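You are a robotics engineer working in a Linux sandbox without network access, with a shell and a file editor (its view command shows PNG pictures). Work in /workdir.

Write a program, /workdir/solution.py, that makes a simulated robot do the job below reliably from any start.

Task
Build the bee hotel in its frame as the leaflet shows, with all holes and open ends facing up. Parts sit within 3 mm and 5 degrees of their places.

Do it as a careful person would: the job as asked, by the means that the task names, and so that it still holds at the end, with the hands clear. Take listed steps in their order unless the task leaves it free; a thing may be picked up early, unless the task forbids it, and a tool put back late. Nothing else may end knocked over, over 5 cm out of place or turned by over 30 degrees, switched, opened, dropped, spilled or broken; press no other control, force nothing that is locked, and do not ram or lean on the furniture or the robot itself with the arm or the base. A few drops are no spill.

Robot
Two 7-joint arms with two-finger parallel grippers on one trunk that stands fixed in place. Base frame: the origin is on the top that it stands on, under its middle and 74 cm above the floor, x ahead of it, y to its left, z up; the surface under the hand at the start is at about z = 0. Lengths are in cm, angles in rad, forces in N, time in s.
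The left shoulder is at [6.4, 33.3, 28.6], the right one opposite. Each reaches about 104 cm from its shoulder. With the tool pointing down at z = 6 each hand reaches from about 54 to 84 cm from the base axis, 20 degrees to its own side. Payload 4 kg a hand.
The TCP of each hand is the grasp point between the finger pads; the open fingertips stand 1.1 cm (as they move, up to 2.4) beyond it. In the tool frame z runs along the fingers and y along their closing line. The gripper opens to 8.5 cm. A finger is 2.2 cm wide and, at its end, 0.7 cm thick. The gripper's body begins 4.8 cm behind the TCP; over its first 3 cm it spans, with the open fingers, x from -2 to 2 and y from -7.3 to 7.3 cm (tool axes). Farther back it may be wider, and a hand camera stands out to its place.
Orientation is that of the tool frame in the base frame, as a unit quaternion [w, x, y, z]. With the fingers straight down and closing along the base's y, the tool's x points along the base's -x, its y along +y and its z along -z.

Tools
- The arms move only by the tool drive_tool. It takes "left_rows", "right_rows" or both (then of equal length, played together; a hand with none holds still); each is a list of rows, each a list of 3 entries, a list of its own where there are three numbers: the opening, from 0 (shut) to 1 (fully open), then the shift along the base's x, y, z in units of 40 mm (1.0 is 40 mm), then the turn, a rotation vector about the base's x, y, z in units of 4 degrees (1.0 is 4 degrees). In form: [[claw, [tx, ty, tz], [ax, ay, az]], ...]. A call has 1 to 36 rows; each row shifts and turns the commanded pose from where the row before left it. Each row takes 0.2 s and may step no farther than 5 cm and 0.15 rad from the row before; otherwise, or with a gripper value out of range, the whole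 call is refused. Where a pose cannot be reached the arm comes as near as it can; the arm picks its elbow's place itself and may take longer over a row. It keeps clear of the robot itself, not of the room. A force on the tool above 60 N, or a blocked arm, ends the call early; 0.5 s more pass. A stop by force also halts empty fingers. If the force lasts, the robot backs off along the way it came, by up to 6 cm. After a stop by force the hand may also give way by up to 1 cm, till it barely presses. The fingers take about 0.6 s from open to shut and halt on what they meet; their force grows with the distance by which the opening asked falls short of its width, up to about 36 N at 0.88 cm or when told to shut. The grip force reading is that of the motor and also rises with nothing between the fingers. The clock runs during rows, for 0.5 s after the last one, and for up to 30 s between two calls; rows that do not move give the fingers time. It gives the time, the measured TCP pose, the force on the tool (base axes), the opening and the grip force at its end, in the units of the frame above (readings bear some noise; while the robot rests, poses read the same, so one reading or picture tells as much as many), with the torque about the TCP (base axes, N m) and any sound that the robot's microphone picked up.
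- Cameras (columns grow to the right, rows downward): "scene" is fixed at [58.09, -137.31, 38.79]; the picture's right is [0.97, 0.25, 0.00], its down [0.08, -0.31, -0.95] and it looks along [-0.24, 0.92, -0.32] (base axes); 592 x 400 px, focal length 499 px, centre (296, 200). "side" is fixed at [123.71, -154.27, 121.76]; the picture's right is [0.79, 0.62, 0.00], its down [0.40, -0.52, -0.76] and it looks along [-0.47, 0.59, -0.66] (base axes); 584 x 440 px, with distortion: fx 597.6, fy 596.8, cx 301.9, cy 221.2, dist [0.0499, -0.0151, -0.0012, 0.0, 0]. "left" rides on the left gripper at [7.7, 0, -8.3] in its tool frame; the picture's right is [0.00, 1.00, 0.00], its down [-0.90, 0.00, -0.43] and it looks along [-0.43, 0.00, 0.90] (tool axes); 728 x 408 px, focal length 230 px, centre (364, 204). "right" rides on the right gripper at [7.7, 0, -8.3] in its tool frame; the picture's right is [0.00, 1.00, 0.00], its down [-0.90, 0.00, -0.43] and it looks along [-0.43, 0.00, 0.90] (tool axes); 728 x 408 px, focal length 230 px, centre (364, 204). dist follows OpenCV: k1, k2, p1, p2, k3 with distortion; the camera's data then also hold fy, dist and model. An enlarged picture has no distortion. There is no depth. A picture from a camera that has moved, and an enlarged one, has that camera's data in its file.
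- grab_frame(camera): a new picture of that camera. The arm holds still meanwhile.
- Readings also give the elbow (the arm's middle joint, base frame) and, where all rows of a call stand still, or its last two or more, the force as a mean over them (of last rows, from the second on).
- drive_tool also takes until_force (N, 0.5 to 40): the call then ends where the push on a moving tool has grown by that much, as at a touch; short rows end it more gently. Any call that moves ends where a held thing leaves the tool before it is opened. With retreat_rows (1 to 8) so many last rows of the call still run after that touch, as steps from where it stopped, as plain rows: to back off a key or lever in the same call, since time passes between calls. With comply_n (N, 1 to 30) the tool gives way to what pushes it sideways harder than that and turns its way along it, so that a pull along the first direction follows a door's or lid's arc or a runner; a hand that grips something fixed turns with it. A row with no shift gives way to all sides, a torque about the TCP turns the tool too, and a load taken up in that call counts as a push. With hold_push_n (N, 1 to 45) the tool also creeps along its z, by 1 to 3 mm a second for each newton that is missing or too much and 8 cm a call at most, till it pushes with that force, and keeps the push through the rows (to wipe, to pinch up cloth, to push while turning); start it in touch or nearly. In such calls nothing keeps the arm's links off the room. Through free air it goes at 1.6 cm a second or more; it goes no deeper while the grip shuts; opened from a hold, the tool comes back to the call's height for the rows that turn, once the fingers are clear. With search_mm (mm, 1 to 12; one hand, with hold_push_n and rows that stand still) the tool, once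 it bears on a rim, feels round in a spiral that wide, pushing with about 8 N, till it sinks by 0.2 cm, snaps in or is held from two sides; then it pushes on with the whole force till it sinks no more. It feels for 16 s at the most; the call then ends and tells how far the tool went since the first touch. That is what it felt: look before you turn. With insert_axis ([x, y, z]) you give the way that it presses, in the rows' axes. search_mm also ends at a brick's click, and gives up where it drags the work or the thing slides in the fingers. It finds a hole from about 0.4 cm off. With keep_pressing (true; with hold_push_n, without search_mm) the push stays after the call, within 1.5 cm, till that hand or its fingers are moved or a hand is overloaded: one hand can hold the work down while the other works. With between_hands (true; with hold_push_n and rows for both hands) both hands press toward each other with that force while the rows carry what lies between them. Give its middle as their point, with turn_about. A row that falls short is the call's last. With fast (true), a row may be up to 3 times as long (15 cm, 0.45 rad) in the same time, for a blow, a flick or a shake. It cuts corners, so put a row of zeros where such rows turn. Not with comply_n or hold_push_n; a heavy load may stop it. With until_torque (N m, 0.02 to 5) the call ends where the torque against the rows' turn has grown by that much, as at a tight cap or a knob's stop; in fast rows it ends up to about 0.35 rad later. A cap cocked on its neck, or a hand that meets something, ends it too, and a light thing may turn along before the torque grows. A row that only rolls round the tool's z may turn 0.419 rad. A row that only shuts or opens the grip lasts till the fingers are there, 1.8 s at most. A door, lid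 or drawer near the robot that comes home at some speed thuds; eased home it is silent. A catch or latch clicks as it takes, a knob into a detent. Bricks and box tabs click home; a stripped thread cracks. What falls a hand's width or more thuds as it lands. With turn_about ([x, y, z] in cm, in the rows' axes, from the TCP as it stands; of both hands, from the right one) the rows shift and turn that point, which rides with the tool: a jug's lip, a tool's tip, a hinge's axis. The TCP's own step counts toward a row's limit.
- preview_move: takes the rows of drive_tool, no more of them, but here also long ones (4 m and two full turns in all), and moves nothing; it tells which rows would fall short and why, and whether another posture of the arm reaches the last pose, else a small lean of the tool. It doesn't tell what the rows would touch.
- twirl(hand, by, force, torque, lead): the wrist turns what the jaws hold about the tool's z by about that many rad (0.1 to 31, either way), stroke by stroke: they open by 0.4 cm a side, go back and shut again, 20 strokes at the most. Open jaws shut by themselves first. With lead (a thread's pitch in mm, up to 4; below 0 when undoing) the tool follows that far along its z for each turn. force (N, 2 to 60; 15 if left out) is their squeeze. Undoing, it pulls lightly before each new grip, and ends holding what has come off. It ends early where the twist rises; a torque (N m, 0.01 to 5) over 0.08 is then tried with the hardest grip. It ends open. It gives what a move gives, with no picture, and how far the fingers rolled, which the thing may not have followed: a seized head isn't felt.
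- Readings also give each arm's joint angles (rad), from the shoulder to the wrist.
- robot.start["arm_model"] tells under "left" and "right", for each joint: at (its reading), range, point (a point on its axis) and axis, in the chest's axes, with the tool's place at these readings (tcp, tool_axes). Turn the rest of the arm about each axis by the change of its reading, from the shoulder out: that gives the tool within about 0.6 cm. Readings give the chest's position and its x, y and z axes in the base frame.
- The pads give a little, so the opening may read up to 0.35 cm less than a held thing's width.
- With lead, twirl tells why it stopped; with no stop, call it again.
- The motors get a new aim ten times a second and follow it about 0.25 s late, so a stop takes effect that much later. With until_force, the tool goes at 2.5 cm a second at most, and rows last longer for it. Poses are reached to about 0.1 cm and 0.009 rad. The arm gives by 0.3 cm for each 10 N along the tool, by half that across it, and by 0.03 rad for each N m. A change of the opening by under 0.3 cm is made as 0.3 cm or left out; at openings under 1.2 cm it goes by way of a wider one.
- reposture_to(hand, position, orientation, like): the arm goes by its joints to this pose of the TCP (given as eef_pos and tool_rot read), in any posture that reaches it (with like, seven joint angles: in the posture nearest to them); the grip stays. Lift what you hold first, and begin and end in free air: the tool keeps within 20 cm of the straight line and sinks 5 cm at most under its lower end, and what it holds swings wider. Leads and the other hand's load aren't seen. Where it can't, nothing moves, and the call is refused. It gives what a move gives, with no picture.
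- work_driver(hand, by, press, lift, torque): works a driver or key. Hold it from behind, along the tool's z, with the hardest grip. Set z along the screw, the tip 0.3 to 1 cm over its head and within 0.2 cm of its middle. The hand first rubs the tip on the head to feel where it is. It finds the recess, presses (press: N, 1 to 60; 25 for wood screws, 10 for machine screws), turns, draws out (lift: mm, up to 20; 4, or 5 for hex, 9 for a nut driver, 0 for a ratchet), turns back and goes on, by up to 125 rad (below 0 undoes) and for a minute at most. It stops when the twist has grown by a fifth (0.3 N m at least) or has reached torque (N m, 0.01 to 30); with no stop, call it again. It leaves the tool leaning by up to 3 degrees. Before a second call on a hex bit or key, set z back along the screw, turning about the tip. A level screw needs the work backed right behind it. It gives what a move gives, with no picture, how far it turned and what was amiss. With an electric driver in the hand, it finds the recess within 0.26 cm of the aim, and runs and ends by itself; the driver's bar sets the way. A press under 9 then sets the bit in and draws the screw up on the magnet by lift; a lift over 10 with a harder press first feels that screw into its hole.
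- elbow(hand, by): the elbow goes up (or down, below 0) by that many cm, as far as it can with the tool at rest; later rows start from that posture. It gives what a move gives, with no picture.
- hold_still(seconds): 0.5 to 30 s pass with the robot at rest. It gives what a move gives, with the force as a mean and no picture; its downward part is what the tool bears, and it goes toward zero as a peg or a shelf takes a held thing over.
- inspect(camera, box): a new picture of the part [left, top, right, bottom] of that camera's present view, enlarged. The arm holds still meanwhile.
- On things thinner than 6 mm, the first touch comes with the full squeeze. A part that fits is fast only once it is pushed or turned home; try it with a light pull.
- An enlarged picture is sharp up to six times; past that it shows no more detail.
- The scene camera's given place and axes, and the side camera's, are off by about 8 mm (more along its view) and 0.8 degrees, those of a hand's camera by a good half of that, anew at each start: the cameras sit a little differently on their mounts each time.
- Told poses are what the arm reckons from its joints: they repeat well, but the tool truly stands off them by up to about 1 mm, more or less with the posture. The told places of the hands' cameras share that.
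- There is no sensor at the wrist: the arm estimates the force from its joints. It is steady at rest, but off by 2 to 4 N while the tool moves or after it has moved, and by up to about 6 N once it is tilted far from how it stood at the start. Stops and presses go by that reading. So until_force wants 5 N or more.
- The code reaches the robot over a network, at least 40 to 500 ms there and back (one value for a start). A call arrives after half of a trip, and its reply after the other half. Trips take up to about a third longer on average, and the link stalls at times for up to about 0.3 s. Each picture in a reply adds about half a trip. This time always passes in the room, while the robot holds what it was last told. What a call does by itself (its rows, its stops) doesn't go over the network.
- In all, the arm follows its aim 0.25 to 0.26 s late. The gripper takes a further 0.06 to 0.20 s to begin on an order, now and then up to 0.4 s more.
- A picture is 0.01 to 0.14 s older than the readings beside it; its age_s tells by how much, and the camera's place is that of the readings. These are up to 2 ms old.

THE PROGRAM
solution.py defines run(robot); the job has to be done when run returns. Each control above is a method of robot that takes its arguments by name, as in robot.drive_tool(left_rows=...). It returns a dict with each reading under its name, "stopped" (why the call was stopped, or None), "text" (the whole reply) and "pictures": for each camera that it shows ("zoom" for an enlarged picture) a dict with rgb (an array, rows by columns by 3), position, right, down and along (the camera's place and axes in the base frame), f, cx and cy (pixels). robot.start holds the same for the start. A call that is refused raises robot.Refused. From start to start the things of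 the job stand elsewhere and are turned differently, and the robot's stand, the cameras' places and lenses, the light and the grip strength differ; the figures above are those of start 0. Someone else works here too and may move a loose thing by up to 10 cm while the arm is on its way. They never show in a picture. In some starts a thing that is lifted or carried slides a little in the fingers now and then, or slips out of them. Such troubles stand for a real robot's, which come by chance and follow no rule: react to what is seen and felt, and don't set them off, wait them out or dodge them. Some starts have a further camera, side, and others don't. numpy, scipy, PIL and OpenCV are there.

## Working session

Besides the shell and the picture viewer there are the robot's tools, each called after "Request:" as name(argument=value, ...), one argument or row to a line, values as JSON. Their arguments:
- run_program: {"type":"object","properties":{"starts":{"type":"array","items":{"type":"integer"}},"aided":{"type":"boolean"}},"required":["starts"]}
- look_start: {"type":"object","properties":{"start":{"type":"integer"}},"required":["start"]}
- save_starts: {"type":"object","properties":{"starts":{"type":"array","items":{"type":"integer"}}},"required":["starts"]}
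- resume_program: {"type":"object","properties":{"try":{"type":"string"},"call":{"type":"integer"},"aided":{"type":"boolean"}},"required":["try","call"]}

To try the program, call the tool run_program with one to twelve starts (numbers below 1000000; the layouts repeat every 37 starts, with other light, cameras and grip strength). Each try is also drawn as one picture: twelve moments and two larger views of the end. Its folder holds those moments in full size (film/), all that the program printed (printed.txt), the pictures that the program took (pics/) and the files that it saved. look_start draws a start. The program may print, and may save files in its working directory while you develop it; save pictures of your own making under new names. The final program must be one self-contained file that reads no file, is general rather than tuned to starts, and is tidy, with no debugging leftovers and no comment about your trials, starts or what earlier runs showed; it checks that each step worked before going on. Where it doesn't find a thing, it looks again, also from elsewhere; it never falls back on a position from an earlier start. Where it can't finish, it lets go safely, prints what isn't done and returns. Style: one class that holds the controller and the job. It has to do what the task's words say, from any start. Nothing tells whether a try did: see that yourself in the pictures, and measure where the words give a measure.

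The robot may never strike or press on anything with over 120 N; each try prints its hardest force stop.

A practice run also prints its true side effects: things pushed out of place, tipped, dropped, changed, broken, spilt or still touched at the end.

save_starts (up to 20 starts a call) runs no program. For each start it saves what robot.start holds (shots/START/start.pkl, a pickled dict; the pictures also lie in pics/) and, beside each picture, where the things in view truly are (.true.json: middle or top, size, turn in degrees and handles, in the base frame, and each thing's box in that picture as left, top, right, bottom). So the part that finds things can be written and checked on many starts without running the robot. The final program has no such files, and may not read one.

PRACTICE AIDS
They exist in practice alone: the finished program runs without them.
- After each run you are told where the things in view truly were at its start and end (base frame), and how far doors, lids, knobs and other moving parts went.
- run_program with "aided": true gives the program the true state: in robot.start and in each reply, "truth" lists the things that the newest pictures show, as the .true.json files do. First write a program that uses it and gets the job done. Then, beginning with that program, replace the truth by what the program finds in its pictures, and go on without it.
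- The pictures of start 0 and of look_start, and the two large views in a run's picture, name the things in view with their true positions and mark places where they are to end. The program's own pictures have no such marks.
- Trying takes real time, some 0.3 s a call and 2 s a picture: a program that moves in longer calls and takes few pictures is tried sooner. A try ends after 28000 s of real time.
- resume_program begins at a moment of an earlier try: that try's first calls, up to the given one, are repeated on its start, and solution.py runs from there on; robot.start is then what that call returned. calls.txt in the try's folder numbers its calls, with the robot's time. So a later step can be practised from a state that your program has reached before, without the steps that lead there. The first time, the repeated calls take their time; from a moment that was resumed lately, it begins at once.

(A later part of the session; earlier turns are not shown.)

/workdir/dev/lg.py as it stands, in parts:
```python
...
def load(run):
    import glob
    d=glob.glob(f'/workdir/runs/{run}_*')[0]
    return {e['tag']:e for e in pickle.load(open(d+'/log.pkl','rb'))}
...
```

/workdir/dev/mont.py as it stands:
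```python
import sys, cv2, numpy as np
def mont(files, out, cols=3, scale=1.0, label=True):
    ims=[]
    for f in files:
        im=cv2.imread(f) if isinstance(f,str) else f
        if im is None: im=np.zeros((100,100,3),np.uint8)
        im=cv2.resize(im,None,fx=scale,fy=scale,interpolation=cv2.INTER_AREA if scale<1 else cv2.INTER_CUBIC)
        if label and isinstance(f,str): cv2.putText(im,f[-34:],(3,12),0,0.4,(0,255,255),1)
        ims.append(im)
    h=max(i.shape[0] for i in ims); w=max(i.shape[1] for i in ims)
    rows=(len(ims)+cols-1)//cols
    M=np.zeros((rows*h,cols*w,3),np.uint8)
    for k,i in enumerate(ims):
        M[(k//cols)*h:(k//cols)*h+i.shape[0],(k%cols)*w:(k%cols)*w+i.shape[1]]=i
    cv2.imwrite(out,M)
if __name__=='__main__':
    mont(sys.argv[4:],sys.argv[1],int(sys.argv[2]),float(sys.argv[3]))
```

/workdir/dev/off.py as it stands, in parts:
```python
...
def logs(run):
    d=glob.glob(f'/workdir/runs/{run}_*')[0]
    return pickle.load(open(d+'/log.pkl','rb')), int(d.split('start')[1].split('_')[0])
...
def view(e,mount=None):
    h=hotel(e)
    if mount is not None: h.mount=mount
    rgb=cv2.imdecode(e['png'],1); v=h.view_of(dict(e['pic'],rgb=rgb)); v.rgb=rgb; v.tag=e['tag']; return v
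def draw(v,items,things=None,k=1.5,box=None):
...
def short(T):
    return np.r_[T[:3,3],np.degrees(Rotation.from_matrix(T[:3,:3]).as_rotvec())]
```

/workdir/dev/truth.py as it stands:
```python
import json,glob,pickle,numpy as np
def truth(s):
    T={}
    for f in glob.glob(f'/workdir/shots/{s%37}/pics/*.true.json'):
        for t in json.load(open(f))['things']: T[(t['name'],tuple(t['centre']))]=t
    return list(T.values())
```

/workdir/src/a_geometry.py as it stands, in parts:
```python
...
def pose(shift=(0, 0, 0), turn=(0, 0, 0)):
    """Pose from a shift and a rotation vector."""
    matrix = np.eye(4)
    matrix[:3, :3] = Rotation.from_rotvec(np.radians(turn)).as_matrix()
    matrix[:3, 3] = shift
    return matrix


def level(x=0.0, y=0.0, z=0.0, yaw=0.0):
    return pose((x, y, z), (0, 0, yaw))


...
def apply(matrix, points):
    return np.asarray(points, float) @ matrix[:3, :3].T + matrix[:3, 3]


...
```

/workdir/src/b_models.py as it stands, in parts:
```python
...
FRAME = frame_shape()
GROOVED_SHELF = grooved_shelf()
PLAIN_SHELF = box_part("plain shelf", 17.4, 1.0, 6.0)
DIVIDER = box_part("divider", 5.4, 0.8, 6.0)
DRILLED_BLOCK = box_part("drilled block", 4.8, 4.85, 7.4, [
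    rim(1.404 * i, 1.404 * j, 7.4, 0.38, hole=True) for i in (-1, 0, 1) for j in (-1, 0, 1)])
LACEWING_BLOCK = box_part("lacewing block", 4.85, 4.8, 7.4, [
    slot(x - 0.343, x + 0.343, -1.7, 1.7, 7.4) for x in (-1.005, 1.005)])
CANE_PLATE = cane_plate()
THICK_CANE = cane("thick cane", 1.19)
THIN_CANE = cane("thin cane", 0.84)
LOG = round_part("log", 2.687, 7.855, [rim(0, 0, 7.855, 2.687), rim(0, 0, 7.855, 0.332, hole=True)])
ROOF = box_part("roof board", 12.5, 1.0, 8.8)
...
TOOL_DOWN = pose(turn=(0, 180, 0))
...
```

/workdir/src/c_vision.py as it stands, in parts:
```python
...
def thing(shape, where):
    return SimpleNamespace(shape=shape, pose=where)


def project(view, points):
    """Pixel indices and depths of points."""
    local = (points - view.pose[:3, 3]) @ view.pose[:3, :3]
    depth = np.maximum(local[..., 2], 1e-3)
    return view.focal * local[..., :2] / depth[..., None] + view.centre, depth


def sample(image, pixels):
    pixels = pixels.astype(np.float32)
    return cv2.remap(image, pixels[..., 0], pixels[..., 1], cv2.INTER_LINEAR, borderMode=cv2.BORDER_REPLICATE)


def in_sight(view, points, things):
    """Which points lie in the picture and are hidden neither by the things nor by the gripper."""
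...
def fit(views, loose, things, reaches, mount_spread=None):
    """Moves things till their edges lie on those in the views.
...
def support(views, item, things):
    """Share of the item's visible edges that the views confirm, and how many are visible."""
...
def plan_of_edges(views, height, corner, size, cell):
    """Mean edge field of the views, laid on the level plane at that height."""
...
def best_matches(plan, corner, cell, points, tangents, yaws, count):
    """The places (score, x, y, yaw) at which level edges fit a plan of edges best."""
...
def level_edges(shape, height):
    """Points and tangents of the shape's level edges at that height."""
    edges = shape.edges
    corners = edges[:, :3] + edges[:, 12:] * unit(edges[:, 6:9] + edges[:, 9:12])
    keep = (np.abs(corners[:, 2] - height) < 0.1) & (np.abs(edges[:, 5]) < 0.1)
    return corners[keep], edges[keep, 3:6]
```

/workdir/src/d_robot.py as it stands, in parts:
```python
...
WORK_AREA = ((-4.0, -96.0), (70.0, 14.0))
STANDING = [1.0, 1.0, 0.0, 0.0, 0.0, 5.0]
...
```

```bash
cd /workdir; cat > dev/t2.py <<'E'
from off import *
import sys
KIT=[(GROOVED_SHELF,1,0.6),(PLAIN_SHELF,1,0.6),(DIVIDER,2,0.6),(DRILLED_BLOCK,2,0),(LACEWING_BLOCK,1,0),(CANE_PLATE,1,0),(THICK_CANE,4,0),(THIN_CANE,4,0),(LOG,1,0),(ROOF,2,0.6)]
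def colour(views,item,things):
    sh=item.shape
    if sh is CANE_PLATE: pts=np.array([(x,y,1.0) for x in(-3.4,0,3.4) for y in np.linspace(-7.5,7.5,9)])
    else: pts=np.array([(x*sh.length,0,z*sh.height) for x in (-.3,-.1,.1,.3) for z in(.45,.6,.75)])
    pts=apply(item.pose,pts); out=[]
    for v in views:
        p=pts[in_sight(v,pts,[t for t in things if t is not item])]
        if len(p): out.append(sample(v.image,project(v,p)[0][None])[0])
    return np.median(np.vstack(out),0) if out else np.ones(3)
def good_views(views,p,n=4):
    sc=[sample(v.usable,project(v,p[None])[0][None])[0,0]*in_sight(v,p[None],[])[0]/np.linalg.norm(v.pose[:3,3]-p) for v in views]
    return [views[i] for i in np.argsort(sc)[::-1][:n] if sc[i]>0.002]
def calib(run):
    L,s=logs(run); V=[view(e) for e in L]; sw=V[:8]; own=V[8:12]
    c=np.mean([v.tool[:3,3] for v in own],0)
    f=thing(FRAME,level(c[0]+12.5,c[1]))
    m=fit(own,[(f,STANDING)],[f],(0.9,0.7,0.5,0.35,0.25,0.15),[.5,.5,.5,.6,.6,.6])
    for v in sw: v.pose=v.pose@m
    m=m@fit(own+sw,[(f,STANDING)],[f],(0.25,0.15,0.1,0.1),[.5,.5,.5,.6,.6,.6]); print('start',s,short(m),short(f.pose)[[0,1,5]],'%.2f %.2f'%(support(own,f,[f])[0],support(sw,f,[f])[0]))
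    return V,f,s
if __name__=='__main__':
  for d in sorted(glob.glob('/workdir/runs/011_*'))[int(sys.argv[1]):int(sys.argv[2])]:
    import off
    L=pickle.load(open(d+'/log.pkl','rb')); s=int(d.split('start')[1]); logs=lambda r:(L,s)
    V,f,s=calib(0); T=truth(s); t0=time.time()
    (corner,far),cell=np.array(WORK_AREA),0.125; size=tuple(int(n) for n in (far-corner)/cell); plans={}
    for sh,n,z in KIT:
        h=1.0 if sh is CANE_PLATE else sh.height
        if z+h not in plans: plans[z+h]=plan_of_edges(V,z+h,corner,size,cell)
        pts,tn=level_edges(sh,h); r=np.linalg.norm(pts[:,:2],axis=1).max()
        yaws=np.arange(0,min(sh.symmetry,180),20/r) if sh.symmetry else [0]
        o=[]
        for sc,x,y,yaw in best_matches(plans[z+h],corner,cell,pts,tn,yaws,n+3):
            it=thing(sh,level(x,y,z,yaw)); vs=good_views(V,np.array([x,y,z+h]))
            fit(vs,[(it,[.3,.3,0,0,0,3 if sh.symmetry else 0])],[f],(0.3,0.2,0.12)); su,cn=support(vs,it,[f]); c=colour(vs,it,[f])
            tt=[t for t in T if t['name'].split()[0]==sh.name.split()[0] and np.hypot(*(np.array(t['centre'][:2])-it.pose[:2,3]))<1]
            e=(it.pose[:2,3]-tt[0]['centre'][:2]) if tt else None
            o.append('%.2f/%.2f[%.2f %.2f]'%(sc,su,np.log(c[0]/c[1]),np.log(c[2]/c[1]))+('(%.2f,%.2f)'%tuple(e) if tt else '@%d,%d'%(x,y)))
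        print('  ',sh.name[:9].ljust(9),' '.join(o[:n]),'|',' '.join(o[n:n+2]))
    print('   time',time.time()-t0)
E
cd dev; python3 t2.py 0 3
```

```text
start 11 [-0.001  0.144 -0.401 -0.008  0.129 -0.102] [ 53.183 -48.975   0.117] 0.93 0.90
   grooved s 0.71/0.86[-0.37 0.15](0.21,-0.11) | 0.67/0.72[0.18 -0.35]@36,-79 0.61/0.63[0.17 -0.33]@36,-78
   plain she 0.83/0.79[0.18 -0.35](0.17,-0.11) | 0.77/0.69[0.17 -0.33](0.17,0.68) 0.76/0.66[0.17 -0.36](0.17,-0.54)
   divider   0.78/0.64[0.17 -0.38]@36,-73 0.77/0.78[0.22 -1.01](0.21,-0.09) | 0.75/0.42[0.16 -0.35]@36,-78 0.74/0.39[0.17 -0.34]@36,-77
   drilled b 0.85/0.94[0.29 -0.45](0.13,0.01) 0.78/0.94[0.17 -0.38](0.01,0.04) | 0.52/0.56[0.31 -0.47]@18,-39 0.51/0.59[0.20 -0.42]@16,-38
   lacewing  0.81/0.97[0.91 -0.18](0.05,-0.00) | 0.46/0.42[0.90 -0.18]@20,-28 0.45/0.59[0.92 -0.19](0.29,0.62)
   cane plat 0.65/0.94[0.22 -0.14](0.29,-0.15) | 0.32/0.42[0.14 -0.15]@56,-69 0.30/0.55[0.20 -0.13](-0.24,-0.16)
   thick can 0.82/0.84[0.20 -0.75](0.11,0.02) 0.81/0.88[0.20 -0.73]@45,-17 0.80/0.83[0.21 -0.74](0.07,0.02) 0.71/0.87[0.28 -0.76](0.03,-0.02) | 0.57/0.38[0.14 -0.09]@50,-80 0.49/0.40[0.15 -0.25]@40,5
   thin cane 0.86/0.78[-0.08 -0.72](0.05,0.00) 0.82/0.76[-0.07 -0.71](0.06,0.07) 0.81/0.68[-0.05 -0.73]@35,-12 0.78/0.76[-0.04 -0.72](0.04,0.02) | 0.75/0.49[0.22 -0.75]@42,-22 0.72/0.49[0.22 -0.67]@39,-16
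   log       0.78/0.84[0.01 -0.31]@54,-15 | 0.40/0.41[0.21 -0.40]@22,-3 0.29/0.37[0.88 -0.16]@18,-28
   roof boar 0.75/0.73[-0.31 -0.21](0.15,-0.10) 0.68/0.83[-0.35 -0.27](0.14,-0.09) | 0.68/0.63[0.18 -0.33]@35,-76 0.67/0.46[0.16 -0.33]@35,-77
   time 42.02128291130066
start 14 [ 0.212  0.195  0.236 -0.027 -0.374 -0.407] [ 42.983 -54.018  -0.15 ] 0.93 0.90
   grooved s 0.67/0.83[-0.34 0.05](-0.12,-0.09) | 0.65/0.69[0.19 -0.40]@26,-84 0.58/0.60[0.20 -0.44]@26,-82
   plain she 0.78/0.78[0.19 -0.40](-0.15,-0.03) | 0.73/0.67[0.19 -0.44]@26,-82 0.73/0.66[0.20 -0.40](-0.15,0.38)
   divider   0.80/0.76[0.26 -1.07](-0.10,-0.07) 0.77/0.57[0.19 -0.39]@26,-78 | 0.72/0.46[0.19 -0.38]@26,-80 0.72/0.44[0.19 -0.36]@26,-80
   drilled b 0.83/0.89[0.29 -0.49](-0.04,0.01) 0.78/0.78[0.27 -0.50](0.04,0.02) | 0.51/0.52[0.24 -0.46]@36,-34 0.51/0.56[0.34 -0.57]@38,-36
   lacewing  0.74/0.96[0.85 -0.22](0.12,-0.04) | 0.46/0.60[0.88 -0.25](0.72,-0.28) 0.44/0.73[0.29 -0.49]@37,-35
   cane plat 0.66/0.89[0.26 -0.24](-0.10,-0.08) | 0.33/0.40[0.21 -0.25]@43,-71 0.32/0.47[0.23 -0.24]@44,-90
   thick can 0.79/0.89[0.26 -0.93](-0.02,-0.02) 0.76/0.92[0.28 -0.85](-0.05,0.09) 0.75/0.92[0.26 -0.79](-0.06,0.17) 0.52/0.89[0.27 -0.81]@1,-23 | 0.46/0.24[0.61 -0.64]@20,12 0.45/0.22[-0.02 -0.82]@19,-22
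   thin cane 0.83/0.69[-0.03 -0.81](-0.02,0.05) 0.81/0.71[-0.03 -0.83](0.01,0.02) 0.81/0.66[-0.01 -0.84](0.02,0.03) 0.79/0.73[-0.02 -0.80]@25,-17 | 0.67/0.35[0.28 -0.82]@13,-37 0.66/0.56[0.27 -0.90]@48,-39
   log       0.78/0.89[0.22 -0.20]@48,-60 | 0.42/0.33[0.29 -0.47]@36,-24 0.38/0.32[0.28 -0.51]@37,-35
   roof boar 0.68/0.73[-0.25 -0.26](-0.17,-0.07) 0.67/0.39[0.22 -0.45]@25,-81 | 0.67/0.37[0.22 -0.43]@25,-84 0.66/0.42[0.22 -0.42]@25,-82
   time 39.555400133132935
start 15 [ 0.116  0.402  0.023  0.129 -0.197  0.621] [ 48.092 -44.449  -0.469] 0.65 0.88
   grooved s 0.69/0.74[-0.37 0.05](-0.18,-0.43) | 0.68/0.68[0.19 -0.43]@31,-74 0.62/0.65[0.19 -0.42]@31,-73
   plain she 0.83/0.73[0.18 -0.43](-0.20,-0.42) | 0.79/0.72[0.19 -0.42](-0.19,0.44) 0.78/0.70[0.19 -0.42](-0.20,-0.80)
   divider   0.78/0.55[0.20 -0.43]@31,-68 0.76/0.48[0.19 -0.39]@31,-73 | 0.76/0.44[0.21 -0.45]@31,-78 0.76/0.42[0.19 -0.41]@31,-74
   drilled b 0.78/0.91[0.28 -0.50](0.40,-0.17) 0.71/0.75[0.27 -0.49](0.33,-0.29) | 0.45/0.57[0.29 -0.51]@34,-6 0.45/0.60[0.30 -0.54]@36,-7
   lacewing  0.71/0.96[0.94 -0.31](0.47,-0.15) | 0.43/0.38[0.96 -0.31]@40,3 0.42/0.74[0.27 -0.50]@36,-6
   cane plat 0.56/0.77[0.28 -0.25](-0.18,-0.63) | 0.26/0.39[0.24 -0.24]@50,-78 0.25/0.34[0.15 -0.25]@50,-69
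   thick can 0.78/0.91[0.27 -0.80](0.35,0.01) 0.77/0.84[0.29 -0.90](0.16,-0.10) 0.72/0.72[0.29 -0.82](-0.01,-0.18) 0.71/0.80[0.29 -0.90]@13,-4 | 0.59/0.37[0.23 -0.24]@47,-79 0.55/0.39[0.20 -0.25]@44,-77
   thin cane 0.85/0.71[-0.03 -0.83](0.17,-0.13) 0.80/0.76[-0.00 -0.88](0.30,-0.06) 0.80/0.76[-0.03 -0.80](0.25,-0.16) 0.79/0.69[-0.04 -0.86]@30,-7 | 0.71/0.60[0.27 -0.83]@19,-5 0.71/0.37[0.28 -0.89]@17,-20
   log       0.80/0.84[0.14 -0.33]@49,-10 | 0.40/0.48[0.25 -0.51]@36,-6 0.34/0.32[0.26 -0.48]@44,-20
   roof boar 0.74/0.84[-0.29 -0.31](-0.23,-0.30) 0.71/0.77[-0.30 -0.31](-0.23,0.41) | 0.70/0.76[-0.29 -0.34](-0.24,-0.40) 0.67/0.66[-0.31 -0.32]@26,-75
   time 41.33656311035156
```

```bash
cd /workdir/dev; cat > t3.py <<'E'
import t2
from t2 import *
for d in sorted(glob.glob('/workdir/runs/011_*')):
    L=pickle.load(open(d+'/log.pkl','rb')); s=int(d.split('start')[1]); t2.logs=lambda r:(L,s)
    V,f,s=calib(0)
    if s==15:
        mont([draw(v,[f],box=(130,0,600,330)) for v in V[8:]],'/workdir/dev/m1.png',2)
        for v in V[8:]: print(short(v.tool@TOOL_DOWN),support([v],f,[f]))
        print([e['pic'].get('age_s') for e in L], L[0]['pic'].keys())
E
python3 t3.py
```

```text
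start 11 [-0.001  0.144 -0.401 -0.008  0.129 -0.102] [ 53.183 -48.975   0.117] 0.93 0.90
start 14 [ 0.212  0.195  0.236 -0.027 -0.374 -0.407] [ 42.983 -54.018  -0.15 ] 0.93 0.90
start 15 [ 0.116  0.402  0.023  0.129 -0.197  0.621] [ 48.092 -44.449  -0.469] 0.65 0.88
[ 31.441 -44.691  20.933   0.031   0.202   0.032] (np.float64(0.9157382277589898), 1075)
[ 35.486 -48.738  20.891   0.078  -0.161  89.795] (np.float64(0.9253730199759157), 1042)
[ 39.544 -44.737  20.928  -0.257  -0.002 179.686] (np.float64(0.4273556792749471), 1121)
[ 35.519 -40.718  20.9     0.321  -0.079 -90.132] (np.float64(0.36216707781626584), 1063)
[0.047, 0.043, 0.022, 0.022, 0.031, 0.03, 0.02, 0.043, 0.03, 0.036, 0.041, 0.034] dict_keys(['position', 'right', 'down', 'along', 'f', 'cx', 'cy', 'age_s'])
start 16 [ 0.17   0.173 -0.006  0.063  0.09   0.274] [ 48.102 -44.005  -0.008] 0.95 0.92
start 2 [ 0.168  0.086  0.901 -0.086 -0.049  0.278] [ 43.05  -48.97    0.024] 0.93 0.92
start 3 [-0.008  0.161  0.336  0.2    0.167  0.076] [ 53.653 -49.194   0.126] 0.66 0.75
start 4 [-0.193  0.242  0.619 -0.055  0.34  -0.327] [ 53.047 -48.951   0.078] 0.92 0.89
start 7 [ 0.042  0.23   0.955  0.014 -0.075  0.446] [ 53.187 -49.535  -0.178] 0.56 0.47
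```

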